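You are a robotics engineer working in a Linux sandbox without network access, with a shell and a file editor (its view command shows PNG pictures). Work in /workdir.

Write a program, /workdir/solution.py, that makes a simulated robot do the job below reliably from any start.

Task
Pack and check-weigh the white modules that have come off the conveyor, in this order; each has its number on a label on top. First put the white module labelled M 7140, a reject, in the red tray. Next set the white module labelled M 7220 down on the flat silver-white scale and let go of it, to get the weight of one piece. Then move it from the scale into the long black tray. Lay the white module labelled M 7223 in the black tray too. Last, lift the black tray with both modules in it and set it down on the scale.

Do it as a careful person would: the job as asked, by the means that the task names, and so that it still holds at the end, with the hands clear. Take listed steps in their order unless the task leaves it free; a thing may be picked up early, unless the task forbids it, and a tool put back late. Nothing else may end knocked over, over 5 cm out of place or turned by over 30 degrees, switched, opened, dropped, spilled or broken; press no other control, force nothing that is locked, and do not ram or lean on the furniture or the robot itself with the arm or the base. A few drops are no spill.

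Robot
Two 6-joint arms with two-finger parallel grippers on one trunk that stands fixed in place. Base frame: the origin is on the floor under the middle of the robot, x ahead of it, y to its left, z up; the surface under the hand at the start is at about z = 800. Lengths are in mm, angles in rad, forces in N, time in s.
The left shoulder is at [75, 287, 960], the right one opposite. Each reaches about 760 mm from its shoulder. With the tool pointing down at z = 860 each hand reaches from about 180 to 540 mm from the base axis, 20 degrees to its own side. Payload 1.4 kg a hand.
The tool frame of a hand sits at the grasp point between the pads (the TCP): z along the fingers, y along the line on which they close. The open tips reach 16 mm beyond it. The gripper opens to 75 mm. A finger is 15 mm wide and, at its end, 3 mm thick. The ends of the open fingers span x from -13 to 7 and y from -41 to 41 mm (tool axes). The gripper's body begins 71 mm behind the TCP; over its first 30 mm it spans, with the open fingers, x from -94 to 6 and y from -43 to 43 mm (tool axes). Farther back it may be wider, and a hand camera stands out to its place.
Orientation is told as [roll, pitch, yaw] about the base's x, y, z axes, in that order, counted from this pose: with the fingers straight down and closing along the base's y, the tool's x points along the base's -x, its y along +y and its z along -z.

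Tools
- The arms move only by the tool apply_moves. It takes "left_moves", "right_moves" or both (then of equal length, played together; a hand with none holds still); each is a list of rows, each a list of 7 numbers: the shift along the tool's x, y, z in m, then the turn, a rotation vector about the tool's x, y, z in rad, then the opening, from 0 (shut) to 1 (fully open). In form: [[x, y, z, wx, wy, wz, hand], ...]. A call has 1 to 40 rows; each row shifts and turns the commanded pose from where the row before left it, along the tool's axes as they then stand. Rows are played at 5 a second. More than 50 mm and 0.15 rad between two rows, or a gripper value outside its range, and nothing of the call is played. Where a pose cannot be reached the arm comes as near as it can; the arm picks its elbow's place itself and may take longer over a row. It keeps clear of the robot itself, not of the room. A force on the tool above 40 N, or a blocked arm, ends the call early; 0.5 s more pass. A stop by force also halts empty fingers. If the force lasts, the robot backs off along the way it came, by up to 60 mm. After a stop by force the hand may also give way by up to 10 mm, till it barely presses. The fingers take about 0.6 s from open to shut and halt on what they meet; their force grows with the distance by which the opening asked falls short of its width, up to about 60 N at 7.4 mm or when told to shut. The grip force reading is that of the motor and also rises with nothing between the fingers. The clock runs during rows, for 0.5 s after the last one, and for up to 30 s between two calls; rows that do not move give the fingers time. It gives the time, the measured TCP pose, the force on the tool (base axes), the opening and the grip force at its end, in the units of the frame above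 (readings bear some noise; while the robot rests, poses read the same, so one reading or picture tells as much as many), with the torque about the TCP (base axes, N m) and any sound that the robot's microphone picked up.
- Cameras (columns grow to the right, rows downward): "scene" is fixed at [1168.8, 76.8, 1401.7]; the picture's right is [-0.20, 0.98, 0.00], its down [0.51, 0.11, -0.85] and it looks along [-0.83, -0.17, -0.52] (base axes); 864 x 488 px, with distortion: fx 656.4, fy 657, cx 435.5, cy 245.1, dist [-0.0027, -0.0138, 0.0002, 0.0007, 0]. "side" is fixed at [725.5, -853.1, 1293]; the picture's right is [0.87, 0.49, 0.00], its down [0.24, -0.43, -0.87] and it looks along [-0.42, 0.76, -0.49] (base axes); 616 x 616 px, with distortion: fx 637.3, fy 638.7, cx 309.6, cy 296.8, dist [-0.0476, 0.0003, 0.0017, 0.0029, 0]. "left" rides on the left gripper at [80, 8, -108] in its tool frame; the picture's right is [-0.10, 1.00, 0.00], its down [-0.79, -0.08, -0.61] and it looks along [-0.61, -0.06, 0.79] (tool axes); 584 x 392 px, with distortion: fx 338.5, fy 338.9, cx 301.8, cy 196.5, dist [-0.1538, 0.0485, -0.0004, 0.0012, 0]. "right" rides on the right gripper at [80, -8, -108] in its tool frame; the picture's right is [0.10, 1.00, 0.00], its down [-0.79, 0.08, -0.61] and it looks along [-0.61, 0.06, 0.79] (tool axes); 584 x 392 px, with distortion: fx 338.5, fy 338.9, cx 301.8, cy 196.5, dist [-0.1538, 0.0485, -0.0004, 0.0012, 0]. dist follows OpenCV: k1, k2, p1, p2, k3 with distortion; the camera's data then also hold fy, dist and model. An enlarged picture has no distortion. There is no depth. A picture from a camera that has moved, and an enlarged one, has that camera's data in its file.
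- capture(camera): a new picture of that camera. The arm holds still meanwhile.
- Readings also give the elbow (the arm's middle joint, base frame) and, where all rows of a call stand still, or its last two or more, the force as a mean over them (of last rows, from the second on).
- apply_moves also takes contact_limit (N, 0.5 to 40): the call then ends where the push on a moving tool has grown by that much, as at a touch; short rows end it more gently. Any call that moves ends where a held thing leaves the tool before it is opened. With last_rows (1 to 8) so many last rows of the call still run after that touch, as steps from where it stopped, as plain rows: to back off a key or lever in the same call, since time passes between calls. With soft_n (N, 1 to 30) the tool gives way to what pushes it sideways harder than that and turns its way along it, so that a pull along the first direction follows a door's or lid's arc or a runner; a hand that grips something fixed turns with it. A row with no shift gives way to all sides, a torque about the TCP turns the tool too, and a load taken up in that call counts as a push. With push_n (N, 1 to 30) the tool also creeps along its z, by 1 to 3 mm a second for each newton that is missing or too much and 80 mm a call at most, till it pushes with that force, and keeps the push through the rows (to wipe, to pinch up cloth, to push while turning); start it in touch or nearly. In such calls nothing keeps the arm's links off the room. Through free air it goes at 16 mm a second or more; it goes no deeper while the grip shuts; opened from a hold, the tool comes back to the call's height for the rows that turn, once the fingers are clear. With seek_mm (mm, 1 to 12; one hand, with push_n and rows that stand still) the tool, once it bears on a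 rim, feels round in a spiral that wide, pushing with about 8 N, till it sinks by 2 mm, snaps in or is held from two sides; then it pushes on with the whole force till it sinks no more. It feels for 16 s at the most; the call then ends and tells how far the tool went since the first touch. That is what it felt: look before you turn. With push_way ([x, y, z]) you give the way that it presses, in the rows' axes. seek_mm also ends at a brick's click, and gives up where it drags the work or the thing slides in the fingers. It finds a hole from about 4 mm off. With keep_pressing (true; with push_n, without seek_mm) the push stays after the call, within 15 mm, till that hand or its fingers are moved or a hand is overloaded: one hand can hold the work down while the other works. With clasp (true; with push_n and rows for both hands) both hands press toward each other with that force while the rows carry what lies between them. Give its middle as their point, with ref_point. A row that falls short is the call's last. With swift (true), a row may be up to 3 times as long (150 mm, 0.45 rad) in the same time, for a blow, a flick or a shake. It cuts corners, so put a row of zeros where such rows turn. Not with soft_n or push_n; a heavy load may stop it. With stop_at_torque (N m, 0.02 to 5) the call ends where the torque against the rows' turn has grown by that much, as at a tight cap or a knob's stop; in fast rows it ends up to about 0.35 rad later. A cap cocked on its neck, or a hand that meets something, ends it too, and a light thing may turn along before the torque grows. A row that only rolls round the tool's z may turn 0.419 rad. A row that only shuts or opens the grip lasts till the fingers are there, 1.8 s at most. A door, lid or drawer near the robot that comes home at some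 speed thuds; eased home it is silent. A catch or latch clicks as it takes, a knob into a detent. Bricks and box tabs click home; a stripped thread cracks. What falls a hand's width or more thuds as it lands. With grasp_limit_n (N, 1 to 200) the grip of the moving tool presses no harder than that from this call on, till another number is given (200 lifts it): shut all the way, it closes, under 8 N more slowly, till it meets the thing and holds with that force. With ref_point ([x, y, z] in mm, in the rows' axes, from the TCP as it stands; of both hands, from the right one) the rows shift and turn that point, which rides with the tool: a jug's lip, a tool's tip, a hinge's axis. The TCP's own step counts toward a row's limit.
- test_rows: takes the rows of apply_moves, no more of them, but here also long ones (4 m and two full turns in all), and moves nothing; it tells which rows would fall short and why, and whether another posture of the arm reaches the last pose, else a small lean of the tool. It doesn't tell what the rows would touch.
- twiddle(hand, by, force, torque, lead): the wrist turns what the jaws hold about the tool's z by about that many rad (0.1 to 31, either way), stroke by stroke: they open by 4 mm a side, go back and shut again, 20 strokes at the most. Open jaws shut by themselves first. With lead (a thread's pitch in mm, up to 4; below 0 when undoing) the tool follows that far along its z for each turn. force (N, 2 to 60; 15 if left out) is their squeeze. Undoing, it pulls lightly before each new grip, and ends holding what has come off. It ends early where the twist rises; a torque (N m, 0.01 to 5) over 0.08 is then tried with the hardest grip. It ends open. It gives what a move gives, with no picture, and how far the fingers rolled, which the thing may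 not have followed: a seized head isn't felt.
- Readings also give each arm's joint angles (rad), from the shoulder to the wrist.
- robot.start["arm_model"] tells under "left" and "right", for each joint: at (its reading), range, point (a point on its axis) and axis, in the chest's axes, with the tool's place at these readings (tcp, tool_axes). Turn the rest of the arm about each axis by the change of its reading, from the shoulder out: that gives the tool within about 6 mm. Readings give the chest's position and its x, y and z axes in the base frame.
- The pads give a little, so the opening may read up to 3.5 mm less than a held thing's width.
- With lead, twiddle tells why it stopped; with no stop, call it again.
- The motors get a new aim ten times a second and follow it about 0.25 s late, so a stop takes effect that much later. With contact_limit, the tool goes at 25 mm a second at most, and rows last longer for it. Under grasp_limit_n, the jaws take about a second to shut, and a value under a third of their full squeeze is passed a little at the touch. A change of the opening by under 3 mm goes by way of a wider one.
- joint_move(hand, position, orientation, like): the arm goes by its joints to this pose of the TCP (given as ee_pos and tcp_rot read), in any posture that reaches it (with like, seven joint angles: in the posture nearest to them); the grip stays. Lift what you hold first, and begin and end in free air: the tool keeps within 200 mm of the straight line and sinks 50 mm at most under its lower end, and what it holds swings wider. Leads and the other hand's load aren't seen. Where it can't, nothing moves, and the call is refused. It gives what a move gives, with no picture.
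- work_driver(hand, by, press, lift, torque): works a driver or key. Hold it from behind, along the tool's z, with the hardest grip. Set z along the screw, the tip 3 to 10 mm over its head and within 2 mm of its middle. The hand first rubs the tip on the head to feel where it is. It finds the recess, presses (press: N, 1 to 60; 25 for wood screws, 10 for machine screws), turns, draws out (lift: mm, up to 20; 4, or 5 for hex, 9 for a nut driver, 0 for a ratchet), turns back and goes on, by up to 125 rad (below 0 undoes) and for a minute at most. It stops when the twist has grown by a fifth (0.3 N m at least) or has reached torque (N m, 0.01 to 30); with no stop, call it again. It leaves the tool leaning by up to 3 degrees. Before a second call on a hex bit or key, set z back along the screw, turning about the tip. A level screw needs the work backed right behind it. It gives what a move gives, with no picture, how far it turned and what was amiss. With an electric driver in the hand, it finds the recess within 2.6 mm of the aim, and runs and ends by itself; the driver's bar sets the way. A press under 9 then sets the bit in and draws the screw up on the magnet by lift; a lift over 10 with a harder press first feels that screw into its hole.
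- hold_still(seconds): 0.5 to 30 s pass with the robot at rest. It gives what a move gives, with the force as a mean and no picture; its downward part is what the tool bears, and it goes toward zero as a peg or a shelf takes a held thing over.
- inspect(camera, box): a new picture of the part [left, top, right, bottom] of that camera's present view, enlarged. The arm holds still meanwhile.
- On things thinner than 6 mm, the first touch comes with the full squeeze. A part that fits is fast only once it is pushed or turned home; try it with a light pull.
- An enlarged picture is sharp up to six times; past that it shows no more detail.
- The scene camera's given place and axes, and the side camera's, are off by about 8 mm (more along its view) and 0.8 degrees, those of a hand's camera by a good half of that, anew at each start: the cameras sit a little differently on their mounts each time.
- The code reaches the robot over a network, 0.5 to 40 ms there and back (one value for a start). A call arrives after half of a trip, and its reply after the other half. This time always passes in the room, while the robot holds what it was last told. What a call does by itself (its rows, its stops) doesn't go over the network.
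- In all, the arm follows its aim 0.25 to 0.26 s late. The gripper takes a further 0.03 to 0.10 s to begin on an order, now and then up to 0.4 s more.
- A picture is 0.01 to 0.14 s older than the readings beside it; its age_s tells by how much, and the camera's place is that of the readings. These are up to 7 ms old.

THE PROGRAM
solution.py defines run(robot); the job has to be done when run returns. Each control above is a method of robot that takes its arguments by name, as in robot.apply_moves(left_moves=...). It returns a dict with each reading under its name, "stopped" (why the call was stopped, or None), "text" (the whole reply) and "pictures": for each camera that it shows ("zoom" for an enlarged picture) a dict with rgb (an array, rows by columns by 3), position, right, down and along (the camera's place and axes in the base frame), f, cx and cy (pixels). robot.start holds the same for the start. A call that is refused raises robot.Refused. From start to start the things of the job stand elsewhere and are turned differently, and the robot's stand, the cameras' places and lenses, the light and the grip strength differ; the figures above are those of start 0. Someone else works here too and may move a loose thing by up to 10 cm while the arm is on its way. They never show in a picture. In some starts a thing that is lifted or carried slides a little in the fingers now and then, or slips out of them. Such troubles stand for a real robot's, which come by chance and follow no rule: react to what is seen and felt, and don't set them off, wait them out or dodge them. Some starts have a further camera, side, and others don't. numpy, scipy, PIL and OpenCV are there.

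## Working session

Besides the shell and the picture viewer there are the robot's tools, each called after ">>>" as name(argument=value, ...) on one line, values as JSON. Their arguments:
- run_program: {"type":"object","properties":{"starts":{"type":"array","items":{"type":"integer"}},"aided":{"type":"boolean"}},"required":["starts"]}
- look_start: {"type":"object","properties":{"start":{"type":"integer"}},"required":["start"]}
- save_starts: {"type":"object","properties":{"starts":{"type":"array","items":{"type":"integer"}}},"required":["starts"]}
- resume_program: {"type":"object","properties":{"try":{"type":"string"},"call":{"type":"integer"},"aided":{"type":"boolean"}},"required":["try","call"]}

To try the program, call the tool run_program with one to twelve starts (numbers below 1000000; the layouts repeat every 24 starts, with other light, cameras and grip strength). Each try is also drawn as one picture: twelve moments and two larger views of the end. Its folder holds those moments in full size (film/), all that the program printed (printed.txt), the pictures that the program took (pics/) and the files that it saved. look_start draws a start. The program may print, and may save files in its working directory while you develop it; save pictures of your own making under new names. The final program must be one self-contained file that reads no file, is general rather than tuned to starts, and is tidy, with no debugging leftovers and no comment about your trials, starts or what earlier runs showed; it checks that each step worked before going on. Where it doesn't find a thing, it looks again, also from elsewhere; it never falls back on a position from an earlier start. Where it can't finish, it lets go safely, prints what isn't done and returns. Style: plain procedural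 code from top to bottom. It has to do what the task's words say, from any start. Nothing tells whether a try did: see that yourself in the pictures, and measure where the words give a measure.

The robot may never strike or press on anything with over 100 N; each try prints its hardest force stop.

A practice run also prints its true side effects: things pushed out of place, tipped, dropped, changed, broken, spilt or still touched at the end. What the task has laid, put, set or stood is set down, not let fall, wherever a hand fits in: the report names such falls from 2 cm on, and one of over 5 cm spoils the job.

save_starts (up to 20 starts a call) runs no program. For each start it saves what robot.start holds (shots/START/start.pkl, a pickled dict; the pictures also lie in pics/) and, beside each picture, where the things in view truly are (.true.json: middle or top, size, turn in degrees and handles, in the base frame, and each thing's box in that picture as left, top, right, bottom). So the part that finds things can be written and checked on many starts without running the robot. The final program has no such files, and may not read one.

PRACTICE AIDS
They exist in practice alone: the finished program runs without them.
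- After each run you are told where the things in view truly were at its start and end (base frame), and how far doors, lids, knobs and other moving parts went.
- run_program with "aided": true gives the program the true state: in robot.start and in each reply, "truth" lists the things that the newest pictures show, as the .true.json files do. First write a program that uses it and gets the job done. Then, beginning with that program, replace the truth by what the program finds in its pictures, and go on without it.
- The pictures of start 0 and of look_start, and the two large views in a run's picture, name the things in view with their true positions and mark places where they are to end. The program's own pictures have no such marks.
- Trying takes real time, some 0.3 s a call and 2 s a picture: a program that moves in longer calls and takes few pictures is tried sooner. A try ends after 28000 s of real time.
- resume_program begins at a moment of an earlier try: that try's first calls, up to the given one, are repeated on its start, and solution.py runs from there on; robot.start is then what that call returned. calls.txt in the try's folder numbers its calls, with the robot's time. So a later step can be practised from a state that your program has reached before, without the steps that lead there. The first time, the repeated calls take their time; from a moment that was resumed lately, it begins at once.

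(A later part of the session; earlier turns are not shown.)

```bash
cd /workdir && cat src/p0_head.py src/p1_shapes.py src/p2_vision.py
```

```text
"""Pack and check-weigh the radio modules. Lengths in mm, angles in rad, base frame."""
from itertools import product
from math import atan2, cos, pi, radians, sin
from types import SimpleNamespace

import cv2
import numpy as np

LABELS = REJECT, SAMPLE, SECOND = "7140", "7220", "7223"

TABLE = 800.0  # height of the table
BELT = 720.0  # x from which on the conveyor takes up the table
UP = np.array([0.0, 0.0, 1.0])
DOWN = np.diag([-1.0, 1.0, -1.0])
HANDS = ("left", "right")
ELBOW, WRIST = 2, 3  # among the six joints that move
TRAY_LIFT = np.array([-25.0, 0, 52])  # up, and in toward the robot
EASY, FAIR, BARE = 0.85, 0.65, -9.0  # how far the elbow is kept bent; a stretched arm may jam


class Setback(Exception):
    """Something went wrong that a new attempt may mend."""


# ---------------------------------------------------------------- geometry

def rot(vector):
    return cv2.Rodrigues(np.asarray(vector, float))[0]


def rotvec(R):
    return cv2.Rodrigues(R)[0].ravel()


def turn(yaw):
    return rot([0, 0, yaw])


def yaw_of(R):
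    return atan2(R[1, 0] - R[0, 1], R[0, 0] + R[1, 1])


def wrap(angle, period=2 * pi):
    return (angle + period / 2) % period - period / 2


def norm(vector):
    return float(np.linalg.norm(vector))


def tool_rot(roll, pitch, yaw):
    return turn(yaw) @ rot([0, pitch, 0]) @ rot([roll, 0, 0]) @ DOWN


def nearest_rotation(rows):
    u, _, vt = np.linalg.svd(np.array(rows, float))
    return u @ vt


def tilt_of(R):
    return float(np.arccos(np.clip(R[2, 2], -1, 1)))


def combine(frame, local):
    """A pose is (place, axes). This gives, in the base frame, one that is told in another."""
    return frame[0] + frame[1] @ local[0], frame[1] @ local[1]


def invert(frame):
    return -frame[1].T @ frame[0], frame[1].T


def relative(frame, other):
    return combine(invert(frame), other)


def raised(frame, by):
    return frame[0] + by * UP, frame[1]


def backed(tool, by):
    return tool[0] - by * tool[1][:, 2], tool[1]


# ---------------------------------------------------------------- what the things look like
# Each shape has its origin in the middle of its underside and x along its length.
# "hull" spans its outline. "lines" are edges within it, (from, to, normal of the face, sign):
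# with sign 1 the brighter side is on the right, with sign 0 it may be either.
# "twins" are the turns by which it looks nearly, but not quite, the same.

def ring(a, b, radius, z, n=4):
    corners = enumerate([(1, 1), (-1, 1), (-1, -1), (1, -1)])
    return [(sx * (a - radius) + radius * cos(w), sy * (b - radius) + radius * sin(w), z)
            for k, (sx, sy) in corners for w in np.linspace(k * pi / 2, (k + 1) * pi / 2, n)]


def loop(points, sign=1):
    return [(a, b, UP, sign) for a, b in zip(points, points[1:] + points[:1])]


def patch(x0, x1, y0, y1, z, sign=1):
    return loop([(x0, y0, z), (x1, y0, z), (x1, y1, z), (x0, y1, z)], sign)


def tray_shape(a, b, height, firm, twins):
    hull = ring(a, b, 10, height - 1) + ring(a, b, 10, height - 4) + ring(a - 2.5, b - 2.5, 7, 1)
    return dict(half=(a, b), height=height, period=pi, twins=twins, sign=1, gap=4, firm=firm, rim=9,
                hull=np.array(hull), lines=[], fine=[])


def finger_outline(side, opening):
    """Outline of one finger as its hand camera sees it, in tool axes."""
    y = opening / 2
    points = [(7.8, y + 21, -48.5), (7.8, y + 6.3, -13), (6.8, y + 2, 15.3),
              (6.8, y, 15.3), (-5.7, y, 17), (-35.5, y, -24.5)]
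    return (np.array(points) * [1, side, 1])[::side]


GROOVE = 18.5
SHAPES = {
    "module": dict(
        half=(50, 31), height=30, period=2 * pi, twins=(0, pi), sign=-1, gap=3, firm=0.012, rim=0,
        hull=np.array(ring(50, 31, 0.5, 1, 2) + ring(50, 31, 0.5, 14, 2)
                      + ring(50, 31, 5, 26, 2) + ring(45.5, 26.5, 0, 30, 1)),
        lines=[((50, 25, GROOVE), (50, -25, GROOVE), (1, 0, 0), 1),
               ((-50, -25, GROOVE), (-50, 25, GROOVE), (-1, 0, 0), 1),
               ((-44, 31, GROOVE), (44, 31, GROOVE), (0, 1, 0), 1),
               ((44, -31, GROOVE), (-44, -31, GROOVE), (0, -1, 0), 1)]
        + patch(-34, -2.5, -2, 6.5, 30.3)[1:],
        fine=[edge for x in 18 + 4.52 * np.arange(6) for edge in patch(x - 0.85, x + 0.85, -17, 17, 30)]),
    "red": tray_shape(72.5, 67.5, 25, 0.015, (0, pi / 2)),
    "black": tray_shape(145, 67.5, 22, 0.025, (0,)),
    "scale": dict(
        half=(110, 85), height=18, period=2 * pi, twins=(0, pi), sign=0, gap=4, firm=0.012, rim=0,
        hull=np.array(ring(110, 85, 20, 12, 5) + ring(110, 85, 20, 17, 5)),
        lines=patch(-98, -74, -30, 30, 18, 0)
        + loop([(x - 86, y - 55, z) for x, y, z in ring(9.5, 9.5, 9.5, 20, 3)[::3]]),
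        fine=[]),
}
# Where things are laid: height of the floor, its middle along x, and its half length and width.
FLOORS = {"red": (4, 0, 67.5, 62.5), "black": (4, 0, 140, 62.5), "scale": (18, 18, 73, 70)}
TITLES = {"red": "the red tray", "black": "the black tray", "scale": "the scale"}
# The print on a module's lid as blocks of ink: x from, x to, y from, y to, darkness.
PRINT = [(16, 43, -17, 17, 0.13), (-37.5, 1, 11, 14.6, 0.35), (-34, -2.5, -2.3, 6.6, 0.45),
         (-30, -6, -5, -2.3, 0.25), (-33, -26, -14.5, -7.8, 0.45), (-23, -3, -14.5, -7.8, 0.38)]
# The digits 0 to 9 as pen strokes through points "xy" of a grid.
DIGITS = ["40 11 04 05 18 49 59 88 95 94 81 50 40", "17 59 50 10 90", "17 28 49 69 88 97 85 22 10 90",
          "07 29 69 88 87 75 45 74 93 92 70 30 02", "70 79 69 03 02 92", "89 19 15 56 85 93 81 50 20 02",
          "88 59 28 05 03 11 40 71 93 85 56 25 03", "09 99 98 55 43 30",
          "45 16 18 49 88 86 45 13 01 40 91 83 45", "11 40 71 94 96 88 59 28 06 14 43 74 96"]


def kind_of(name):
    return name if name in SHAPES else "module"


def title(name):
    return TITLES.get(name, "module M " + name)


def body(name, frame):
    return SHAPES[kind_of(name)]["hull"] @ frame[1].T + frame[0]


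# ---------------------------------------------------------------- pictures

def make_view(picture):
    """A picture without distortion, with its camera and a mask of the usable pixels."""
    rgb = picture["rgb"]
    height, width = rgb.shape[:2]
    K = np.array([[picture["f"], 0, picture["cx"]],
                  [0, picture.get("fy", picture["f"]), picture["cy"]], [0, 0, 1]])
    usable = np.ones((height, width), np.float32)
    if "dist" in picture:
        pad = int(0.06 * width)
        wider = K + [[0, 0, pad], [0, 0, pad], [0, 0, 0]]
        mx, my = cv2.initUndistortRectifyMap(K, np.array(picture["dist"], float), None, wider,
                                             (width + 2 * pad, height + 2 * pad), cv2.CV_32FC1)
        rgb = cv2.remap(rgb, mx, my, cv2.INTER_CUBIC, borderMode=cv2.BORDER_REPLICATE)
        usable = ((mx > 2) & (mx < width - 3) & (my > 2) & (my < height - 3)).astype(np.float32)
        K = wider
    return dict(rgb=rgb.astype(np.float32), usable=usable, K=K, p=np.array(picture["position"], float),
                R=nearest_rotation([picture["right"], picture["down"], picture["along"]]))


def project(view, points):
    seen = (np.asarray(points, float) - view["p"]) @ view["R"].T @ view["K"].T
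    return seen[..., :2] / np.maximum(seen[..., 2:], 1)


def pixels_per_mm(view, point):
    return view["K"][0, 0] / max((point - view["p"]) @ view["R"][2], 60)


def pixel_size(view, R, t):
    """The mm that one pixel covers along the x and the y of a face."""
    return 1 / np.linalg.norm(project(view, t + R.T[:2]) - project(view, t), axis=1).clip(0.1)


def hide(view, points, margin=5):
    """Mark what lies behind a convex body as not usable."""
    depth = (np.asarray(points) - view["p"]) @ view["R"][2]
    if depth.max() < 20:
        return
    points = points + np.outer(np.maximum(20 - depth, 0), view["R"][2])
    outline = cv2.convexHull(project(view, points).astype(np.int32))
    cv2.fillConvexPoly(view["usable"], outline, 0)
    cv2.polylines(view["usable"], [outline], True, 0, 2 * margin)


def flatten(view, image, R, centre, half, step):
    """The image as seen squarely on a plane: columns along its x, rows along its y."""
    n = np.round(np.array(half) / step).astype(int)
    corner = centre - step * (R[:, :2] @ n) - view["p"]
    H = view["K"] @ view["R"] @ np.c_[R[:, :2] * step, corner]
    return cv2.warpPerspective(image, H, (2 * int(n[0]) + 1, 2 * int(n[1]) + 1),
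                               flags=cv2.INTER_LINEAR | cv2.WARP_INVERSE_MAP)


def sample(image, at):
    at = np.clip(at, -9999, 9999).astype(np.float32)
    return cv2.remap(image, at[..., 0], at[..., 1], cv2.INTER_LINEAR)


def contrast(view, kind):
    """Two channels in which the edges of this kind of thing show; the first one gives their sign."""
    r, g, b = cv2.split(cv2.GaussianBlur(view["rgb"], (0, 0), 0.6) + 20)
    if kind == "red":
        return cv2.merge([np.log((g + b) / (2 * r) + 0.5), 0 * r])
    if kind == "black":
        light = np.where(r > 1.6 * g, 275, np.maximum(r, g))
        return cv2.merge([np.log(np.minimum(light, np.percentile(light[view["usable"] > 0], 85)) + 50), 0 * r])
    if kind == "fingers":
        return cv2.merge([np.log(np.maximum(r, g)), 0 * r])
    return cv2.merge([np.log(r + g + b), 2 * np.log(g / r)])


# ---------------------------------------------------------------- fitting a shape to a picture

def edge_points(view, shape, R, t, fine):
    """Points on the edges in view, their pixels, their normals in the picture and their signs."""
    eye = R.T @ (view["p"] - t)
    sharp = fine and norm(np.subtract(*project(view, np.array([[28, 0, 30], [32, 0, 30]]) @ R.T + t))) > 4
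    lines = [(a, b, sign) for a, b, face, sign in shape["lines"] + (shape["fine"] if sharp else [])
             if np.dot(eye - a, face) > 0.2 * norm(eye - a)]
    hull = shape["hull"]
    if len(hull):
        order = cv2.convexHull(project(view, hull @ R.T + t).astype(np.float32), clockwise=True,
                               returnPoints=False).ravel()
        lines += [(a, b, shape["sign"]) for a, b in zip(hull[order], hull[np.roll(order, -1)])
                  if fine or not shape["fine"] or max(a[2], b[2]) > 5]
    a, b, sign = (np.array(column, float) for column in zip(*lines))
    sight = (a + b) / 2 - eye
    across = np.linalg.norm(np.cross(b - a, sight), axis=1) / np.linalg.norm(sight, axis=1)
    length = np.minimum(np.linalg.norm(b - a, axis=1), 1.5 * across)  # an edge seen end on counts for less
    count = np.round(length / shape["gap"]).astype(int)
    line = np.repeat(np.arange(len(a)), count)
    share = (np.arange(len(line)) - np.repeat(np.cumsum(count) - count, count) + 0.5) / count[line]
    points = a[line] + (b - a)[line] * share[:, None]
    pixels = project(view, points @ R.T + t)
    way = project(view, (points + 0.01 * (b - a)[line]) @ R.T + t) - pixels
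    way /= np.linalg.norm(way, axis=1)[:, None] + 1e-9
    return points, pixels, np.c_[-way[:, 1], way[:, 0]], sign[line]


def find_edges(view, image, pixels, normals, signs, reach, scale, rim):
    """Offsets and strengths of the edges met along each normal, and which points are in view.

    An edge with a stronger one up to rim mm beyond it is the inner side of a rim and does not count.
    """
    blur, rim = max(0.7, reach / 12), int(rim * scale)
    reach += rim
    steps = np.arange(-reach - 2, reach + 3)
    at = pixels[:, None] + steps[None, :, None] * normals[:, None]
    aside = normals[:, None, ::-1] * [1, -1] * max(1, 0.6 * scale)
    profile = sum(sample(image, at + k * aside) for k in (-1, 0, 1)) / 3
    profile = cv2.GaussianBlur(profile, (2 * int(2 * blur) + 1, 1), blur - 0.3)
    usable = sample(view["usable"], at) > 0.99
    slope = (profile[:, 2:] - profile[:, :-2]) * blur / 1.4
    slope = np.where(signs[:, None] == 0, np.linalg.norm(slope, axis=2), slope[..., 0] * signs[:, None])
    if rim:
        slope = cv2.morphologyEx(np.maximum(slope, 0), cv2.MORPH_TOPHAT, np.ones((1, 2 * int(4 + 2 * blur) - 1)))
    before, here, after = slope[:, :-2], slope[:, 1:-1], slope[:, 2:]
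    peak = (here >= before) & (here > after) & (here > 0.004) & usable[:, 4:] & usable[:, :-4]
    beyond = cv2.dilate(here * peak, np.uint8([[0] + [1] * rim]), anchor=(0, 0)) if rim else 0
    peak &= beyond < 0.5 * here
    offset = steps[2:-2] + 0.5 * (before - after) / np.minimum(before - 2 * here + after, -1e-6)
    seen = usable[:, reach] & usable[:, reach + 4]
    return offset, np.where(peak & seen[:, None], here, 0), seen


def fit(view, image, shape, R, t, prior, widths):
    """Draw a pose onto the edges of the picture, looking ever less far (mm) for them.

    prior is (R, t, spread along and about its axes). The result's "score" is the
    share of the visible edge that was met, "seen" the share of the edge that is visible.
    """
    prior_R, prior_t, spread = prior
    axes = np.kron(np.eye(2), prior_R)
    stiffness = axes / np.array(spread, float) ** 2 @ axes.T
    for width in widths:
        scale = pixels_per_mm(view, t)
        reach = int(max(3, width * scale + 0.5))
        points, pixels, normals, signs = edge_points(view, shape, R, t, width <= 2)
        offset, slope, seen = find_edges(view, image, pixels, normals, signs, reach, scale, shape["rim"])
        if seen.sum() < 12:
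            return dict(R=R, t=t, score=0.0, seen=0.0, play=np.linalg.inv(stiffness))
        strength = slope / (slope + shape["firm"] * max(1, width / 4))  # far off, only bold edges draw
        moved, rows = np.zeros(len(points)), np.arange(len(points))
        for share in (0.7, 0.5, 0.4, 0.3, 0.25, 0.2):
            miss = offset - moved[:, None]
            closeness = 1 / (1 + (miss / max(0.8, share * reach)) ** 2)
            best = (strength * closeness).argmax(1)
            weight = (strength * closeness ** 2)[rows, best] / max(3, 0.7 * reach) ** 2
            levers = points @ R.T
            local = (levers + t - view["p"]) @ view["R"].T
            depth = np.maximum(local[:, 2:], 1)
            pull = np.c_[normals, -(normals * local[:, :2] / depth).sum(1)] * view["K"][0, 0] / depth @ view["R"]
            J = np.c_[pull, np.cross(levers, pull)]
            drift = np.r_[t - prior_t, rotvec(R @ prior_R.T)]
            play = np.linalg.inv(J.T @ (J * weight[:, None]) + stiffness)
            step = play @ (J.T @ (weight * miss[rows, best]) - stiffness @ drift)
            t, R = t + step[:3], rot(step[3:]) @ R
            moved = ((project(view, points @ R.T + t) - pixels) * normals).sum(1)
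    met = (strength * np.exp(-0.5 * ((offset - moved[:, None]) / max(1.2, 0.7 * scale)) ** 2)).max(1)
    return dict(R=R, t=t, score=float(met[seen].mean()), seen=float(seen.mean()), play=play)


# ---------------------------------------------------------------- searching for a shape

def peaks(scores, yaws, centre, step, count, apart):
    """The best places in a stack of score maps (one for each yaw) as (score, place, yaw)."""
    best, which = scores.max(0), scores.argmax(0)
    middle = (np.array(best.shape[::-1]) - 1) / 2
    found = []
    for _ in range(count):
        _, score, _, (column, row) = cv2.minMaxLoc(best)
        shift = step * (np.array([column, row]) - middle)
        found.append((score, centre + np.r_[shift, 0], yaws[which[row, column]]))
        cv2.circle(best, (column, row), int(apart / step), -9, -1)
    return found


def search_outline(view, kind, centre, half, yaws, count):
    """Places on a level surface where the outline of a tray or of the scale may be."""
    shape, step = SHAPES[kind], 3.0
    a, b = shape["half"]
    n, pad = np.round(np.array(half) / step).astype(int), int(np.hypot(a, b) / step) + 2
    image = cv2.GaussianBlur(contrast(view, kind), (0, 0), max(0.5, pixels_per_mm(view, centre)))
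    ys, xs = np.mgrid[-n[1] - pad:n[1] + pad + 1, -n[0] - pad:n[0] + pad + 1] * step
    layers = []
    for z in (shape["height"] - 2, 2 if shape["sign"] else 12):
        plane = (np.eye(3), centre + z * UP, (n + pad) * step, step)
        level = cv2.GaussianBlur(flatten(view, image, *plane), (0, 0), 1.0)
        usable = cv2.erode(flatten(view, view["usable"], *plane), np.ones((5, 5))) > 0.99
        gx, gy = cv2.Sobel(level, cv2.CV_32F, 1, 0) / 8, cv2.Sobel(level, cv2.CV_32F, 0, 1) / 8
        if shape["sign"]:
            gx, gy = gx[..., :1], gy[..., :1]
        layers.append((gx, gy, np.sqrt((gx ** 2 + gy ** 2).sum(2)) + 1e-6, usable))
    away = np.dstack([xs + centre[0] - view["p"][0], ys + centre[1] - view["p"][1]])
    marks = [(x, y, side) for side, (nx, ny) in enumerate([(1, 0), (0, 1), (-1, 0), (0, -1)])
             for s in np.arange(12 - (b if nx else a), (b if nx else a) - 8, 9)
             for x, y in [(nx * a + abs(ny) * s, ny * b + abs(nx) * s)]]
    if kind == "scale":
        marks += [(-86 + 9.5 * cos(k * pi / 2), -55 + 9.5 * sin(k * pi / 2), k) for k in range(4)] * 3
        marks += [(x, y, 0) for x in (-98, -74) for y in range(-24, 25, 12)]
    scores = np.zeros((len(yaws), 2 * n[1] + 1, 2 * n[0] + 1), np.float32)
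    for score, yaw in zip(scores, yaws):
        evidence = []
        for side in range(4):
            nx, ny = cos(yaw + side * pi / 2), sin(yaw + side * pi / 2)
            maps = []
            for gx, gy, size, usable in layers:
                along = gx * nx + gy * ny
                along = np.maximum(along[..., 0], 0) if shape["sign"] else np.linalg.norm(along, axis=2)
                maps.append(np.where(usable, (along / size) ** 6 * size / (size + 2.5 * shape["firm"]), 0.2))
            evidence.append(np.where(away @ [nx, ny] > 0, *maps))
        for x, y, side in marks:
            column, row = np.round(turn(yaw)[:2, :2] @ [x, y] / step).astype(int) + pad
            score += evidence[side][row:row + score.shape[0], column:column + score.shape[1]] / len(marks)
    return peaks(scores, yaws, centre, step, count, 30)


def print_pattern(yaw, step, border):
    """Brightness of a module's lid, and of the darker ground within border of it, with its mask."""
    n = int((60 + border) / step)
    ys, xs = np.mgrid[-3 * n - 1:3 * n + 2, -3 * n - 1:3 * n + 2] * step / 3
    x, y = cos(yaw) * xs + sin(yaw) * ys, cos(yaw) * ys - sin(yaw) * xs
    outside = np.maximum(np.abs(x) - 49, np.abs(y) - 30)
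    light = np.where(outside > 0, 0.7, 1.0)
    for x0, x1, y0, y1, darkness in PRINT:
        light[(x > x0) & (x < x1) & (y > y0) & (y < y1)] = 1 - darkness * (0.5 if border > 0 else 1)
    light = cv2.GaussianBlur(np.where(outside < border, light, 0.7 if border > 0 else 1), (0, 0), 2.5)
    return light[1::3, 1::3].astype(np.float32), (outside[1::3, 1::3] < border).astype(np.float32)


def search_lid(view, centre, half, yaws, count, level=np.eye(3), border=-4):
    """Places where a module may stand on a plane through centre, told by its print."""
    step = 2.5 if border > 0 else 2.0
    pad = int((60 + border) / step)
    plane = (level, centre + 30 * level[:, 2], (np.round(np.array(half) / step) + pad) * step, step)
    grey = cv2.GaussianBlur(view["rgb"].mean(2), (0, 0), max(0.3, 0.8 * pixels_per_mm(view, centre)))
    usable = (flatten(view, view["usable"], *plane) > 0.99).astype(np.float32)
    light = flatten(view, grey, *plane) / 255 * usable
    scores = []
    for yaw in yaws:
        pattern, mask = print_pattern(yaw, step, border)
        pattern = (pattern - np.average(pattern, weights=mask)) * mask
        area, total, squares, ink, overlap = (
            cv2.matchTemplate(image, kernel, cv2.TM_CCORR) for image, kernel in
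            [(usable, mask), (light, mask), (light ** 2, mask), (usable, pattern), (light, pattern)])
        mean = total / np.maximum(area, 1)
        variance = np.maximum(squares - total * mean, 0) + mask.sum() * 0.02 ** 2
        scores.append((overlap - ink * mean) / np.sqrt(variance) / norm(pattern))
    return [(score, centre + level @ (place - centre), yaw)
            for score, place, yaw in peaks(np.array(scores), yaws, centre, step, count, 40)]


def dark_cover(view, R, t):
    """How well the black tray, if it stood there, would account for the dark part of the picture."""
    light, usable = np.log(view["rgb"][::2, ::2, :2].max(2) + 70), view["usable"][::2, ::2] > 0
    outline = cv2.convexHull((project(view, body("black", (t, R))) / 2).clip(-9999, 9999).astype(np.int32))
    outside = cv2.fillConvexPoly(np.ones(light.shape, np.uint8), outline, 0)
    apart = 2 * cv2.distanceTransform(outside, cv2.DIST_L2, 3) / pixels_per_mm(view, t)
    inner, around = usable & (apart == 0), usable & (apart > 0) & (apart < 70)
    if min(inner.sum(), around.sum()) < 50:
        return 0.0
    tray, ground = np.percentile(light[inner], 40), np.percentile(light[around], 70)
    dark, white = light < tray + 0.4 * (ground - tray), light > ground
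    cover = np.sum(dark & inner) / (np.sum(inner & ~white | around & dark) + 0.3 * np.sum(inner & white))
    return float(1.3 * cover * np.clip((ground - tray) / 0.3, 0, 1))


def likeness(view, kind, R, t):
    """How well the face of a fitted shape looks as that of its kind does, from 0 to about 1."""
    if kind == "black":
        return dark_cover(view, R, t)
    a, b = SHAPES[kind]["half"]
    step = 2.0
    plane = (R, t + SHAPES[kind]["height"] * R[:, 2], (a + 24, b + 24), step)
    smooth = cv2.GaussianBlur(view["rgb"], (0, 0), max(0.3, 0.8 * pixels_per_mm(view, t)))
    face = flatten(view, smooth, *plane) + 1
    usable = flatten(view, view["usable"], *plane) > 0.99
    grey = face.mean(2)
    y, x = (np.indices(grey.shape).T - (np.array(grey.shape) - 1) / 2).T * step
    outside = np.maximum(np.abs(x) - a, np.abs(y) - b)
    inner, around = usable & (outside < -6), usable & (outside > 8)
    if inner.sum() < 100 or around.sum() < 50:
        return 0.0
    if kind == "red":
        return min(1.0, 2 * np.mean(face[inner][:, 0] > 1.4 * face[inner][:, 1]))
    if kind == "module":
        ink = np.zeros_like(grey)
        for x0, x1, y0, y1, darkness in PRINT:
            ink[(x > x0) & (x < x1) & (y > y0) & (y < y1)] = darkness
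        pixel = pixel_size(view, R, t + 30 * R[:, 2])
        blur_x, blur_y = np.hypot(0.8, 0.5 * pixel)
        ink, light = (cv2.GaussianBlur(image, (0, 0), blur_x + more, sigmaY=blur_y + more)
                      for image, more in ((ink, 0.3), (grey, 0)))
        white = np.percentile(light[inner], 70) / np.percentile(grey[around], 50)
        ink, light = ink[inner], (light / np.where(inner, light, 1).max(0))[inner]
        match = -np.mean((ink - ink.mean()) * (light - light.mean())) / (ink.std() + 1e-6) / (light.std() + 0.005)
        glare = np.clip(pixel.max() / pixel.min() - 1.7, 0, 0.9)  # at a grazing look the print fades
        return float(np.clip(match / 0.7, glare, 1) * np.clip((white - 0.4) / 0.3, 0, 1))
    # The scale is told by its greenish display and its dark button.
    marks = []
    for apart, shade, enough in [
            (np.maximum(np.abs(x + 86) - 12, np.abs(y) - 30), np.log(face[..., 1] / grey), 0.015),
            (np.hypot(x + 86, y + 55) - 10, -np.log(grey), 0.5)]:
        mark, pan = usable & (apart < -1), usable & (apart > 2) & (apart < 9)
        in_view = mark.sum() > 0.5 * np.sum(apart < -1) and pan.sum() > 30
        marks.append((np.percentile(shade[mark], 70) - np.percentile(shade[pan], 70)) / enough if in_view else 0.7)
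    return float(0.25 + 0.75 * np.clip(marks, 0, 1).mean())


def read_number(view, R, t):
    """The four digits on a module's label, or None where they are not clear."""
    plane = (R * [1, -1, -1], t + R @ [-12.95, -11.3, 30.3], (12.4, 6), 5.2 / 26)
    pixel = pixel_size(view, *plane[:2])
    if pixel.max() > 1.6 or flatten(view, view["usable"], *plane)[12:-12, 8:-8].min() < 0.99:
        return None
    ink = -flatten(view, view["rgb"].mean(2), *plane)
    blur_x, blur_y = 4 + 10 * pixel
    matches = []
    for strokes in DIGITS:
        points = np.array([[4.6 + 1.85 * int(x), 33.5 - 3 * int(y)] for x, y in strokes.split()])
        drawn = cv2.polylines(np.zeros((164, 104), np.float32), [np.int32(4 * points + 2)], False, 1, 23)
        drawn = cv2.GaussianBlur(drawn, (0, 0), blur_x, sigmaY=blur_y)[2::4, 2::4]
        match = cv2.matchTemplate(ink, drawn, cv2.TM_CCOEFF_NORMED)
        matches.append([cv2.dilate(match, np.ones((3, 3)))[:, 26 * k:26 * k + 21] for k in range(4)])
    matches = np.array(matches).reshape(10, 4, -1)
    best = matches[:, :, matches.max(0).sum(0).argmax()]
    ranked = np.sort(best, axis=0)
    if ranked[-1].min() < 0.72 or (ranked[-1] - ranked[-2]).min() < 0.04:
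        return None
    return "".join(map(str, best.argmax(0)))


def rate(view, image, kind, R, t, prior, widths):
    """Fit a shape and give the result a "rating" from 0 to 1."""
    found = fit(view, image, SHAPES[kind], R, t, prior, widths)
    found["rating"] = found["score"] * found["seen"] ** 0.3
    if found["rating"] > 0.1:
        found["rating"] *= likeness(view, kind, found["R"], found["t"])
    return found


def settle(view, kind, starts, spread, count=2):
    """Fits from these poses, best first. The best few are shaken where they have play, to get them off wrong edges."""
    image = contrast(view, kind)
    widths = (7, 4, 2, 1) if kind == "module" else (16, 9, 5, 2.5)
    wide = [(28,) + widths] if kind == "black" and spread[0] > 8 else []
    fits = [(rate(view, image, kind, R, t, (R, t, spread), reach), (R, t, spread))
            for R, t in starts for reach in [widths] + wide]
    fits.sort(key=lambda pair: -pair[0]["rating"])
    results = []
    for best, prior in fits:
        if count and all(norm(best["t"] - other["t"]) > 5 for other in results):
            count -= 1
            axes = np.kron(np.eye(2), prior[0])
            sizes = np.minimum(2 * np.array(spread), [1.4 * widths[1]] * 3 + [0.05] * 3)
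            for k in (4, 3, 2, 0, 1, 4, 2):
                way = axes.T @ best["play"] @ axes[:, k]
                way = axes @ way / max(abs(way[k]) / sizes[k], np.abs(way / sizes).max() / 2)
                tries = [rate(view, image, kind, rot(step[3:]) @ best["R"], best["t"] + step[:3], prior, widths[1:])
                         for step in (way, -way)]
                best = max([best] + tries, key=lambda found: found["rating"])
        results.append(best)
    return sorted(results, key=lambda found: -found["rating"])
```

```bash
cd /workdir && cat src/p3_arm.py src/p4_look.py src/p5_plan.py
```

```text
# ---------------------------------------------------------------- what the arms can reach

def arm_model(start, hand):
    model = start["arm_model"][hand]
    moving = [k for k, (low, high) in enumerate(model["range"]) if high > low]
    chest, axes = np.array(start["chest position"]), np.array(start["chest axes"]).T
    at, limits, points, ways = (np.array(model[key], float)[moving] for key in ("at", "range", "point", "axis"))
    limits += [0.1, -0.1]
    limits[ELBOW, 0] = 0.35  # never quite straight
    ways = ways @ axes.T / np.linalg.norm(ways, axis=1)[:, None]
    return dict(at=at, limits=limits, points=chest + points @ axes.T, ways=ways,
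                tool=(chest + axes @ model["tcp"], axes @ nearest_rotation(model["tool_axes"]).T))


def joint_angles(arm, tool):
    """Joint angles within the limits that give this pose, or None."""
    p, R = tool
    bearing = atan2(*(p - arm["points"][0])[1::-1])
    roll = wrap(yaw_of(R @ DOWN) - bearing)
    q = np.array([bearing * arm["ways"][0, 2], 0.9, 1.7, 0.8, pi / 2, roll * np.sign(arm["ways"][5, 2])])
    for _ in range(16):
        q = np.clip(q, *arm["limits"].T)
        frame, points, ways = (np.zeros(3), np.eye(3)), [], []
        for point, way, angle in zip(arm["points"], arm["ways"], q - arm["at"]):
            points.append(frame[0] + frame[1] @ point)
            ways.append(frame[1] @ way)
            S = rot(way * angle)
            frame = combine(frame, (point - S @ point, S))
        place, axes = combine(frame, arm["tool"])
        miss = np.r_[p - place, 200 * rotvec(R @ axes.T)]
        if norm(miss) < 1:
            return q
        J = np.c_[np.cross(ways, place - np.array(points)), 200 * np.array(ways)]
        step = np.linalg.solve(J @ J.T + 100 * np.eye(6), J @ miss)
        q = q + step * min(1, 0.5 / np.abs(step).max())
    return None


def can_reach(job, hand, *tools, bend=BARE):
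    """Whether a hand reaches these poses with this bend of the elbow, and with more where the wrist is bent far."""
    for p, R in tools:
        q = joint_angles(job.arms[hand], (p, job.level[hand].T @ R))
        if q is None or q[ELBOW] < bend + 3 * max(0, q[WRIST] - 1.22):
            return False
    return True


def eased(job, hand, tool):
    """A pose in free air, leaned outward as far as the arm needs to reach it easily."""
    p, R = tool
    across = np.cross(p - job.arms[hand]["points"][0], UP)
    leaned = [(p, rot(lean * across / norm(across)) @ R) for lean in np.arange(0, 0.45, 0.06)]
    return next((choice for choice in leaned if can_reach(job, hand, choice, bend=EASY)), tool)


# ---------------------------------------------------------------- moving the arms

def pose(job, hand):
    """The pose of a hand, its axes set right by the level thing that its camera saw last."""
    return np.array(job.reading[hand + "_ee_pos"]), job.level[hand] @ tool_rot(*job.reading[hand + "_tcp_rot"])


def play(job, hand, rows):
    for first in range(0, len(rows), 40):
        moves = [[float(value) for value in row] + [job.opening[hand]] for row in rows[first:first + 40]]
        job.reading = job.robot.apply_moves(**{hand + "_moves": moves})
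        if job.reading["stopped"]:
            raise Setback(job.reading["stopped"])


def set_fingers(job, hand, opening):
    job.opening[hand] = opening
    play(job, hand, [np.zeros(6)] * 4)
    return job.reading[hand + "_grip_width"]


def between(first, last, share):
    """A pose on the way from one pose to another. The wrist never turns past the rear."""
    yaw, last_yaw = yaw_of(first[1] @ DOWN), yaw_of(last[1] @ DOWN)
    lean = turn(-yaw) @ first[1]
    change = rotvec(lean.T @ turn(-last_yaw) @ last[1])
    return first[0] + share * (last[0] - first[0]), turn(yaw + share * (last_yaw - yaw)) @ lean @ rot(share * change)


def go(job, hand, *goals, pace=30):
    """Move through these poses, gently, by at most pace mm a row."""
    p, R = pose(job, hand)
    rows = []
    for goal in goals:
        start = p, R
        angle = 8 * norm(rotvec(between(start, goal, 7 / 16)[1].T @ between(start, goal, 9 / 16)[1]))
        count = int(pi / 2 * max(norm(goal[0] - p), 330 * angle) / pace) + 1
        for share in (1 - np.cos(np.arange(1, count + 1) * pi / count)) / 2:
            q, S = between(start, goal, share)
            rows.append(np.r_[R.T @ job.level[hand] @ (q - p) / 1000, rotvec(R.T @ S)])
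            p, R = q, S
    play(job, hand, rows)


def arrive(job, hand, goal, within=4, pace=30):
    """Go to a pose in free air and make up for what the soft joints leave undone."""
    for _ in range(4):
        p, R = pose(job, hand)
        if max(norm(goal[0] - p), 130 * norm(rotvec(R.T @ goal[1]))) < within:
            break
        go(job, hand, goal, pace=pace)


def travel(job, hand, goal):
    """Take the empty hand to a pose, above everything on the table."""
    p, R = here = pose(job, hand)
    goal, way = eased(job, hand, goal), []
    if norm(goal[0] - p) > 60 or norm(rotvec(R.T @ goal[1])) > 0.3:
        way = [eased(job, hand, backed(tool, (TABLE + 125 - tool[0][2]) / -tool[1][2, 2]))
               if tool[0][2] < TABLE + 115 else tool for tool in (here, goal)]
        middle = between(*way, 0.5)
        if not can_reach(job, hand, middle, bend=FAIR):
            way.insert(1, eased(job, hand, (middle[0] - [25, 0, 0], middle[1])))
    go(job, hand, *way, goal)
    arrive(job, hand, goal, within=8)


def park(job, hand):
    rest = np.array([260, 380 if hand == "left" else -380, TABLE + 220]), DOWN
    if norm(pose(job, hand)[0] - rest[0]) > 30:
        travel(job, hand, rest)


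def take_turn(job, hand):
    """One arm works at a time; the other one waits at its side."""
    if job.hand != hand:
        park(job, job.hand)
        job.hand = hand


def touch_down(job, hand, goal):
    """Lower the hand till something bears it, and tell how far above the goal that was."""
    go(job, hand, raised(goal, 6), pace=8)
    short = 0
    while short < 6 and pose(job, hand)[0][2] > goal[0][2] - 60:
        before = pose(job, hand)
        go(job, hand, raised(before, -4), pace=4)
        short = max(0, short + 3.2 - (before[0][2] - pose(job, hand)[0][2]))
    height = pose(job, hand)[0][2] - goal[0][2]
    go(job, hand, raised(pose(job, hand), short), pace=8)
    return height


# ---------------------------------------------------------------- the cameras

def camera_mount(start, hand):
    """The axes and place of a hand's camera in the tool frame, set right by the fingers it shows."""
    view = make_view(start["pictures"][hand])
    R = tool_rot(*start[hand + "_tcp_rot"])
    view["R"], view["p"] = view["R"] @ R, R.T @ (view["p"] - start[hand + "_ee_pos"])
    outlines = [finger_outline(side, start[hand + "_grip_width"]) for side in (1, -1)]
    shape = dict(hull=[], fine=[], gap=2, firm=0.03, rim=0,
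                 lines=[(a, b, (1, 0, 0), 1) for points in outlines for a, b in zip(points, points[1:])])
    image, prior = contrast(view, "fingers"), (np.eye(3), np.zeros(3), [8, 8, 8, 1e-4, 1e-4, 1e-4])
    fits = [fit(view, image, shape, np.eye(3), np.array([x, y, z], float), prior, (5, 2, 1, 1))
            for x in (-8, 0, 8) for y in (-3, 3) for z in (-10, 0, 10)]
    best = max(fits, key=lambda found: found["score"])
    return view["R"], view["p"] - (best["t"] if best["score"] > 0.4 else 0)


def take_view(job, camera, box=None):
    """A new view. A hand's camera is given time to come to rest, and the gripper is masked."""
    if camera in HANDS and not box:
        job.reading = job.robot.hold_still(seconds=1.2)
    reply = job.robot.inspect(camera=camera, box=box) if box else job.robot.capture(camera=camera)
    view = make_view(reply["pictures"]["zoom" if box else camera])
    if camera in HANDS:
        p, R = pose(job, camera)
        axes, place = job.mounts[camera]
        if box:
            axes = view["R"] @ tool_rot(*job.reading[camera + "_tcp_rot"])
        view["R"], view["p"] = axes @ R.T, p + R @ place
        hide(view, np.array(list(product((-90, 5), (-46, 46), (-54, -75)))) @ R.T + p, 4)
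        view["with_fingers"], opening = view["usable"].copy(), job.reading[camera + "_grip_width"]
        for side in (1, -1):
            root = [(x, side * (opening / 2 + y), -58) for x in (-50, 0) for y in (0, 16)]
            hide(view, np.r_[finger_outline(side, opening), root] @ R.T + p, 4)
    return view


def search(view, kind, centre, half, yaws, heights, count):
    """Poses from which a fit is worth starting, on level planes at these heights above centre."""
    places = [hit for height in heights for hit in (
        search_lid(view, centre + height * UP, half, yaws, count) if kind == "module"
        else search_outline(view, kind, centre + height * UP, half, yaws, count))]
    return [(turn(yaw), place) for _, place, yaw in places]


def with_twins(kind, starts):
    return [(R @ turn(twin), t) for R, t in starts for twin in SHAPES[kind]["twins"]]


def all_yaws(kind):
    return np.arange(0, SHAPES[kind]["period"], radians({"module": 10, "black": 4}.get(kind, 6)))


# ---------------------------------------------------------------- finding things from afar

def remember(job, name, frame):
    """Keep the pose of a thing; what is packed in the black tray goes along with it."""
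    if name == "black" and name in job.things:
        if abs(yaw_of(job.things[name][1].T @ frame[1])) > pi / 2:
            frame = frame[0], frame[1] @ turn(pi)
        for label, local in job.packed.items():
            job.things[label] = combine(frame, local)
    job.things[name] = frame
    return frame


def close_up(job, camera, view, kind, t):
    """An enlarged view of the thing that seems to be at t, or None if that is out of sight."""
    pad = int(0.06 * view["rgb"].shape[1] / 1.12)
    size = np.array(view["rgb"].shape[1::-1]) - 2 * pad
    middle = project(view, t + 15 * UP) - pad
    half = (np.hypot(*SHAPES[kind]["half"]) + 35) * pixels_per_mm(view, t) * np.array([1, 0.85])
    low, high = np.maximum(middle - half, 0), np.minimum(middle + half, size)
    if (high - low < half).any():
        return None
    return take_view(job, camera, [int(value) for value in np.r_[low, high]])


def spot(job, camera, names):
    """Look over the whole table with one camera; notes and gives those of the things that it shows."""
    view, spotted = take_view(job, camera), set()
    centre, half = np.array([490, 0, TABLE]), (BELT - 490, 620)
    spread = [20, 20, 10, 0.05, 0.05, 0.3] if camera in HANDS else [20, 20, 8, 0.015, 0.015, 0.3]
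    for kind in sorted({kind_of(name) for name in names}):
        if kind == "module":
            hits = search_lid(view, centre, half, all_yaws(kind), 14, border=7)
        else:
            hits = search_outline(view, kind, centre, half, all_yaws(kind), 6)
        starts = with_twins(kind, [(turn(yaw), place) for _, place, yaw in hits])
        tried, best = [], 0.4 if kind in ("module", "scale") else 0.3
        for rough in settle(view, kind, starts, spread, 0):
            if len(tried) == (6 if kind == "module" else 3) or rough["rating"] < 0.4 * best - 0.1:
                break
            if any(norm(rough["t"] - t) < 50 for t in tried) or (kind != "module" and rough["rating"] < best - 0.2):
                continue
            tried.append(rough["t"])
            close = close_up(job, camera, view, kind, rough["t"])
            if close is None:
                continue
            starts = [(rough["R"], rough["t"])] + search(close, kind, rough["t"], (24, 24), all_yaws(kind), [0], 2)
            found = settle(close, kind, with_twins(kind, starts), spread)[0]
            name = read_number(close, found["R"], found["t"]) if kind == "module" else kind
            ray = found["t"] - close["p"]
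            place = close["p"] + ray * (TABLE - close["p"][2]) / ray[2]
            if name in names and (kind == "module" or found["rating"] > best):
                remember(job, name, (place, turn(yaw_of(found["R"]))))
                spotted.add(name)
                best = best if kind == "module" else found["rating"]
            if all(name in spotted for name in names if kind_of(name) == "module") and kind == "module":
                break
    return spotted


def find(job, names, attempt=0):
    """Find things wherever they are: with the fixed cameras, and with the hands' from several places."""
    outlooks = [(camera, None) for camera in ("scene", "side") if camera in job.robot.start["pictures"]]
    outlooks += [("left" if y > 0 else "right", np.array([x, y, TABLE + 220]))
                 for x, y in ((340, 150), (340, -150), (340, 380), (340, -380), (450, 60), (450, -300))]
    missing = set(names)
    for camera, place in outlooks[attempt:] + outlooks[:attempt]:
        if place is None:
            park(job, job.hand)
        else:
            take_turn(job, camera)
            travel(job, camera, (place, DOWN))
        missing -= spot(job, camera, missing)
        if not missing:
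            return
    raise Setback("cannot find " + ", ".join(sorted(map(title, missing))))


# ---------------------------------------------------------------- measuring things from close by

def note(job, hand, name, found, levels=True):
    """Keep a fitted pose. A thing that stands level shows how the hand truly leans."""
    p = pose(job, hand)[0]
    level = np.eye(3)
    if levels and tilt_of(found["R"]) < radians(12 if name in FLOORS else 8):
        level = turn(yaw_of(found["R"])) @ found["R"].T
    job.level[hand] = level @ job.level[hand]
    return remember(job, name, (p + level @ (found["t"] - p), level @ found["R"]))


def module_starts(view, t, R):
    """Lists of poses to fit from, each more thorough than the last."""
    yield [(R, t)] + search(view, "module", t, (30, 30), yaw_of(R) + np.radians([-8, 0, 8]), (-8, 8), 1)
    grid = [(R @ rot([0, pitch, 0]), t + R @ [x, y, 50 * abs(pitch)])  # for where the print does not show
            for x, y, pitch in product(range(-32, 33, 16), range(-30, 31, 10), (0, -0.2, 0.2))]
    yield grid + search(view, "module", t, (140, 140), all_yaws("module"), (-20, -10, 0, 10, 20), 3)
    slants = [rot([0.26 * cos(w), 0.26 * sin(w), 0]) for w in np.arange(6) * pi / 3]
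    yield [(slant @ turn(yaw), place) for slant in slants for height in (0, 15)
           for _, place, yaw in search_lid(view, t + height * UP, (120, 120), all_yaws("module"), 2, slant)]


def sight_module(job, view, label):
    """The fit of a module, or None. If it has left its last place, it is known only by its label."""
    t, R = job.things[label]
    passed = []
    for starts in module_starts(view, t, R):
        for found in settle(view, "module", starts, [25, 25, 15, 0.1, 0.1, 0.3], 3):
            if found["rating"] < 0.35:
                break
            if any(norm(found["t"] - other["t"]) < 55 and found["rating"] < 0.8 * other["rating"] for other in passed):
                continue
            number = read_number(view, found["R"], found["t"])
            in_place = norm(found["t"] - t) < 45 and abs(yaw_of(R.T @ found["R"])) < 0.35
            if number == label or (in_place and found["rating"] > 0.42 and number not in LABELS):
                return found
            passed.append(found)
    return None


def sight_place(job, view, kind, spread, reach, afresh=False):
    """The fit of a tray or the scale within reach mm of where it was, or None."""
    t, R = job.things[kind]
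    if afresh:
        t = np.r_[t[:2], np.clip(t[2], TABLE, TABLE + 20)]
    view = dict(view, usable=view["usable"].copy())
    for name in LABELS + (("black",) if kind == "scale" else ()):
        if not job.load or job.load.name not in (name, "black"):
            hide(view, body(name, job.things[name]))
    starts = [(R, t)]
    if reach:
        yaws = all_yaws(kind) if afresh and kind == "scale" else yaw_of(R) + np.radians(np.arange(-32, 33, 4))
        heights = [z for z in (-24, -12, 0, 12, 24) if abs(z) < 2 * spread[2]]
        starts += search(view, kind, t, (reach, reach), yaws, heights, 5)
    fits = settle(view, kind, with_twins(kind, starts) if afresh else starts, spread)
    if not reach:
        fits += settle(view, kind, starts, 3.5 * np.array(spread))
    best, best_credit = None, 0
    for found in fits:
        height = view["p"][2] - (view["p"] - found["t"]) @ found["R"][:, 2] - TABLE
        shift = R.T @ (found["t"] - t)
        moved = (np.abs(shift) > 2 * np.array(spread[:3]) + 12).any()
        least = 0.45 if moved else 0.35 if afresh else 0.24 if reach else 0.17  # a move must be seen clearly
        doubt = (0.005 if reach else 0.02) * np.clip(norm(shift) - (40 if afresh else 0), 0, 40)
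        credit = found["rating"] * (1 - doubt)
        if found["rating"] > least and credit > best_credit and -25 < height < 50 and found["t"][0] < BELT:
            best, best_credit = found, credit
    return best


def vantage(job, hand, tool, name):
    """Draw a pose back so far that the near edge of the thing comes into the hand's picture."""
    p, R = tool
    eye, ray = p + R @ job.mounts[hand][1], R @ [-sin(0.26), 0, cos(0.26)]
    ahead = np.cross(R[:, 1], UP) / norm(R[:2, 1])
    top_of_picture = eye + ray * (job.things[name][0][2] - eye[2]) / ray[2]
    return p + ahead * min(0, ((body(name, job.things[name]) - top_of_picture) @ ahead).min()), R


def lose(job, name):
    """Look for a thing that is not where it was, each time from elsewhere, and begin anew."""
    job.searches[name] = job.searches.get(name, -1) + 1
    find(job, [name], job.searches[name])
    raise Setback(f"{title(name)} was not where it had been")


def outlooks(job, name, first, tool):
    """Hands and poses from which they see a tray or the scale; the first hand leads, turned like tool if it can be."""
    t, R = job.things[name]
    choices = []
    for hand in sorted(HANDS, key=lambda hand: (hand != first, norm(t - job.arms[hand]["points"][0]))):
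        bearing = atan2(*(t - job.arms[hand]["points"][0])[1::-1])
        facing = bearing + wrap(yaw_of(R) + pi / 2 - bearing, pi if name == "black" else pi / 2)
        leans = [(t, tool_rot(0, -radians(lean), facing)) for lean in range(0, 50, 8)]
        for tools in [[tool], leans] if tool and hand == first else [leans]:
            places = [vantage(job, hand, (np.r_[p[:2], TABLE + 130], S), name) for p, S in tools]
            choices += [(hand, place) for place in places if can_reach(job, hand, place, bend=FAIR)][:1]
    return choices


def examine(job, name, first=None, tool=None):
    """Measure a tray or the scale with an empty hand, if need be from several places."""
    misses = 0
    for _ in range(5):
        before, choices = job.things[name], outlooks(job, name, first, tool)
        if misses >= len(choices):
            break
        hand, place = choices[misses]
        take_turn(job, hand)
        travel(job, hand, place)
        found = sight_place(job, take_view(job, hand), name, [25, 25, 15, 0.08, 0.08, 0.2], 130, True)
        if found is None:
            misses += 1
            continue
        moved = note(job, hand, name, found)[0] - before[0]
        if norm(moved[:2]) < 30:
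            return
        tool = tool and (tool[0] + moved, tool[1])
    lose(job, name)


def lies_on(module, place, name):
    """Whether a module lies flat within the floor of a tray or the pan of the scale."""
    _, middle, a, b = FLOORS[name]
    (x, y, _), R = relative(place, module)
    return abs(x - middle) < a - 22 and abs(y) < b - 22 and tilt_of(R) < radians(7)


# ---------------------------------------------------------------- choosing a hand and a grasp

def berths(job, label, name):
    """The poses, in its own frame, that a tray or the scale has for a module, each with a cost."""
    height, middle = FLOORS[name][:2]
    if name == "red":
        return [((np.array([0, 0, height]), turn(k * pi / 2)), 0) for k in range(4)]
    if name == "scale":
        return [((np.array([middle, 0, height]), turn(k * pi)), 0) for k in range(2)]
    # The modules lie across the black tray, near its ends, with room for a finger between them.
    taken = [local[0][0] for other, local in job.packed.items() if other != label]
    if taken:
        slots = [(np.clip(taken[0] - np.copysign(apart, taken[0]), -95, 95), cost)
                 for apart, cost in ((150, 0), (130, 25))]
    else:
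        side = np.copysign(1, relative(job.things[name], job.things[label])[0][0])
        slots = [(75 * side, 0), (55 * side, 15), (-75 * side, 60)]
    return [((np.array([x, 0, height]), turn(k * pi / 2)), cost) for x, cost in slots for k in (1, -1)]


def crowding(job, label, tool):
    """By how many mm the open fingers at this pose lack room beside the things around a module."""
    fingers = np.array([(x, y, z) for x, z in ((7, 16), (-8, 16), (7, -6), (-22, -6)) for y in (-43, 43)])
    fingers, lack = fingers @ tool[1].T + tool[0], 0.0
    for name, (t, R) in job.things.items():
        half = SHAPES[kind_of(name)]["half"]
        if name != label and (np.abs((tool[0] - t) @ R)[:2] > half).any():
            beyond = (np.abs((fingers - t) @ R)[:, :2] - half).max(1)
            lack = max(lack, 8 - beyond.min())
    return min(lack, 14)


def plan_move(job, label, module, place, goals):
    """The hand, the grasp (in the module's frame) and the goal (in place) that strain least, or None."""
    options = []
    for flip, lean, back in product((0, pi), range(-10, 46, 5), (0, 16, 30, -16)):
        grasp = turn(flip) @ [-back, 0, 22], tool_rot(0, -radians(lean), flip)
        strain = max(lean, -2 * lean) + 0.1 * max(0, lean - 25) ** 2 + 0.02 * back ** 2 + 10 * (back < 0)
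        strain += 9 * crowding(job, label, combine(module, grasp))
        for hand, (berth, cost) in product(HANDS, goals):
            shoulder, ends = job.arms[hand]["points"][0], (module, combine(place, berth))
            rolls = [abs(wrap(yaw_of(R) + flip - atan2(*(t - shoulder)[1::-1]))) for t, R in ends]
            cost += strain + 8 * rolls[0] + 14 * rolls[1] + max(norm(t - shoulder) for t, _ in ends) / 20
            if max(rolls) < 2.1:
                options += [(cost + 180 * min(EASY - bend, 0.6), hand, grasp, berth, bend)
                            for bend in (EASY, 0.75, FAIR, 0.5, BARE)]
    for _, hand, grasp, berth, bend in sorted(options, key=lambda option: option[0]):
        put, take = combine(combine(place, berth), grasp), combine(module, grasp)
        if (can_reach(job, hand, put, take, raised(put, 50), raised(take, 50), bend=bend)
                and can_reach(job, hand, backed(take, 90), backed(put, 90))):
            return hand, grasp, berth
    return None


def is_free(job, name, frame, gap):
    """Whether a thing could stand there on the table, clear of its edge and of the other things."""
    def footprint(other, where, margin):
        size = 2.0 * (np.array(SHAPES[kind_of(other)]["half"]) + margin)
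        return tuple(where[0][:2]), tuple(size), np.degrees(yaw_of(where[1]))

    others = [other for other in job.things if other != name and not (name == "black" and other in job.packed)]
    return body(name, frame)[:, 0].min() > job.front and not any(cv2.rotatedRectangleIntersection(
        footprint(name, frame, gap), footprint(other, job.things[other], 0))[0] for other in others)


def plan_halfway(job, label, name):
    """A move to a free place in the row of modules from where the module can go on to its goal, or None."""
    place = job.things[name]
    stops = [(np.array([job.front + x, y, TABLE]), turn(atan2(place[0][1] - y, 300)))
             for x in (70, 110) for y in np.arange(*job.row, 30)]
    for stop in sorted(stops, key=lambda stop: norm(stop[0] - (place[0] + job.things[label][0]) / 2)):
        if is_free(job, label, stop, 20) and plan_move(job, label, stop, place, berths(job, label, name)):
            plan = plan_move(job, label, job.things[label], stop, [((np.zeros(3), turn(k * pi)), 0) for k in (0, 1)])
            if plan:
                return plan, stop
    raise Setback(f"no hand can take {title(label)} to {title(name)}")


def gap_in_tray(job):
    """The place along the black tray that is between the modules and near the middle of the load."""
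    return float(np.clip(0.8 * np.mean([local[0][0] for local in job.packed.values()]), -40, 40))


def plan_carry(job, tray, most, bends=(EASY,)):
    """The hand, the pinch on the near rim (in the tray's frame) and the tray's goal (in the scale's), or None."""
    side = np.copysign(1, invert(tray)[0][1])
    berth = np.array([FLOORS["scale"][1], 0, FLOORS["scale"][0]]), turn(side * pi / 2)
    for bend, lean, hand, flip in product(bends, [10, 0, *range(15, most + 1, 5)], HANDS, (0, pi)):
        # The fingers point a little into the tray, which makes up for its sag.
        pinch = (np.array([gap_in_tray(job), side * 64.5, 22]),
                 rot([-side * radians(7), 0, 0]) @ tool_rot(0, -radians(lean), flip))
        take, put = combine(tray, pinch), combine(combine(job.things["scale"], berth), pinch)
        if (can_reach(job, hand, take, put, (take[0] + TRAY_LIFT, take[1]), bend=bend)
                and can_reach(job, hand, raised(put, 35), backed(take, 90), backed(put, 70))):
            return hand, pinch, berth
    return None


def plan_pull(job):
    """The hand, its hook behind the near wall (in the tray's frame) and how far to draw the tray in, or None."""
    t, R = tray = job.things["black"]
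    distance = 0
    while distance < 150 and is_free(job, "black", (t - [distance + 15, 0, 0], R), 6):
        distance += 15
        if plan_carry(job, (t - [distance - 20, 0, 0], R), 20):
            break
    inside = t + R @ [gap_in_tray(job), np.copysign(25, invert(tray)[0][1]), 26]
    square = wrap(yaw_of(R) + pi / 2, pi)
    for bend, lean, share, hand in product((EASY, FAIR, BARE), range(10, 46, 5), (0, 0.5, 1), HANDS):
        bearing = atan2(*(inside - job.arms[hand]["points"][0])[1::-1])
        hook = inside, tool_rot(0, -radians(lean), square + share * np.clip(bearing - square, -0.6, 0.6))
        if distance and can_reach(job, hand, raised(hook, 8), backed(hook, 90), bend=bend):
            return hand, relative(tray, hook), distance
    return None
```

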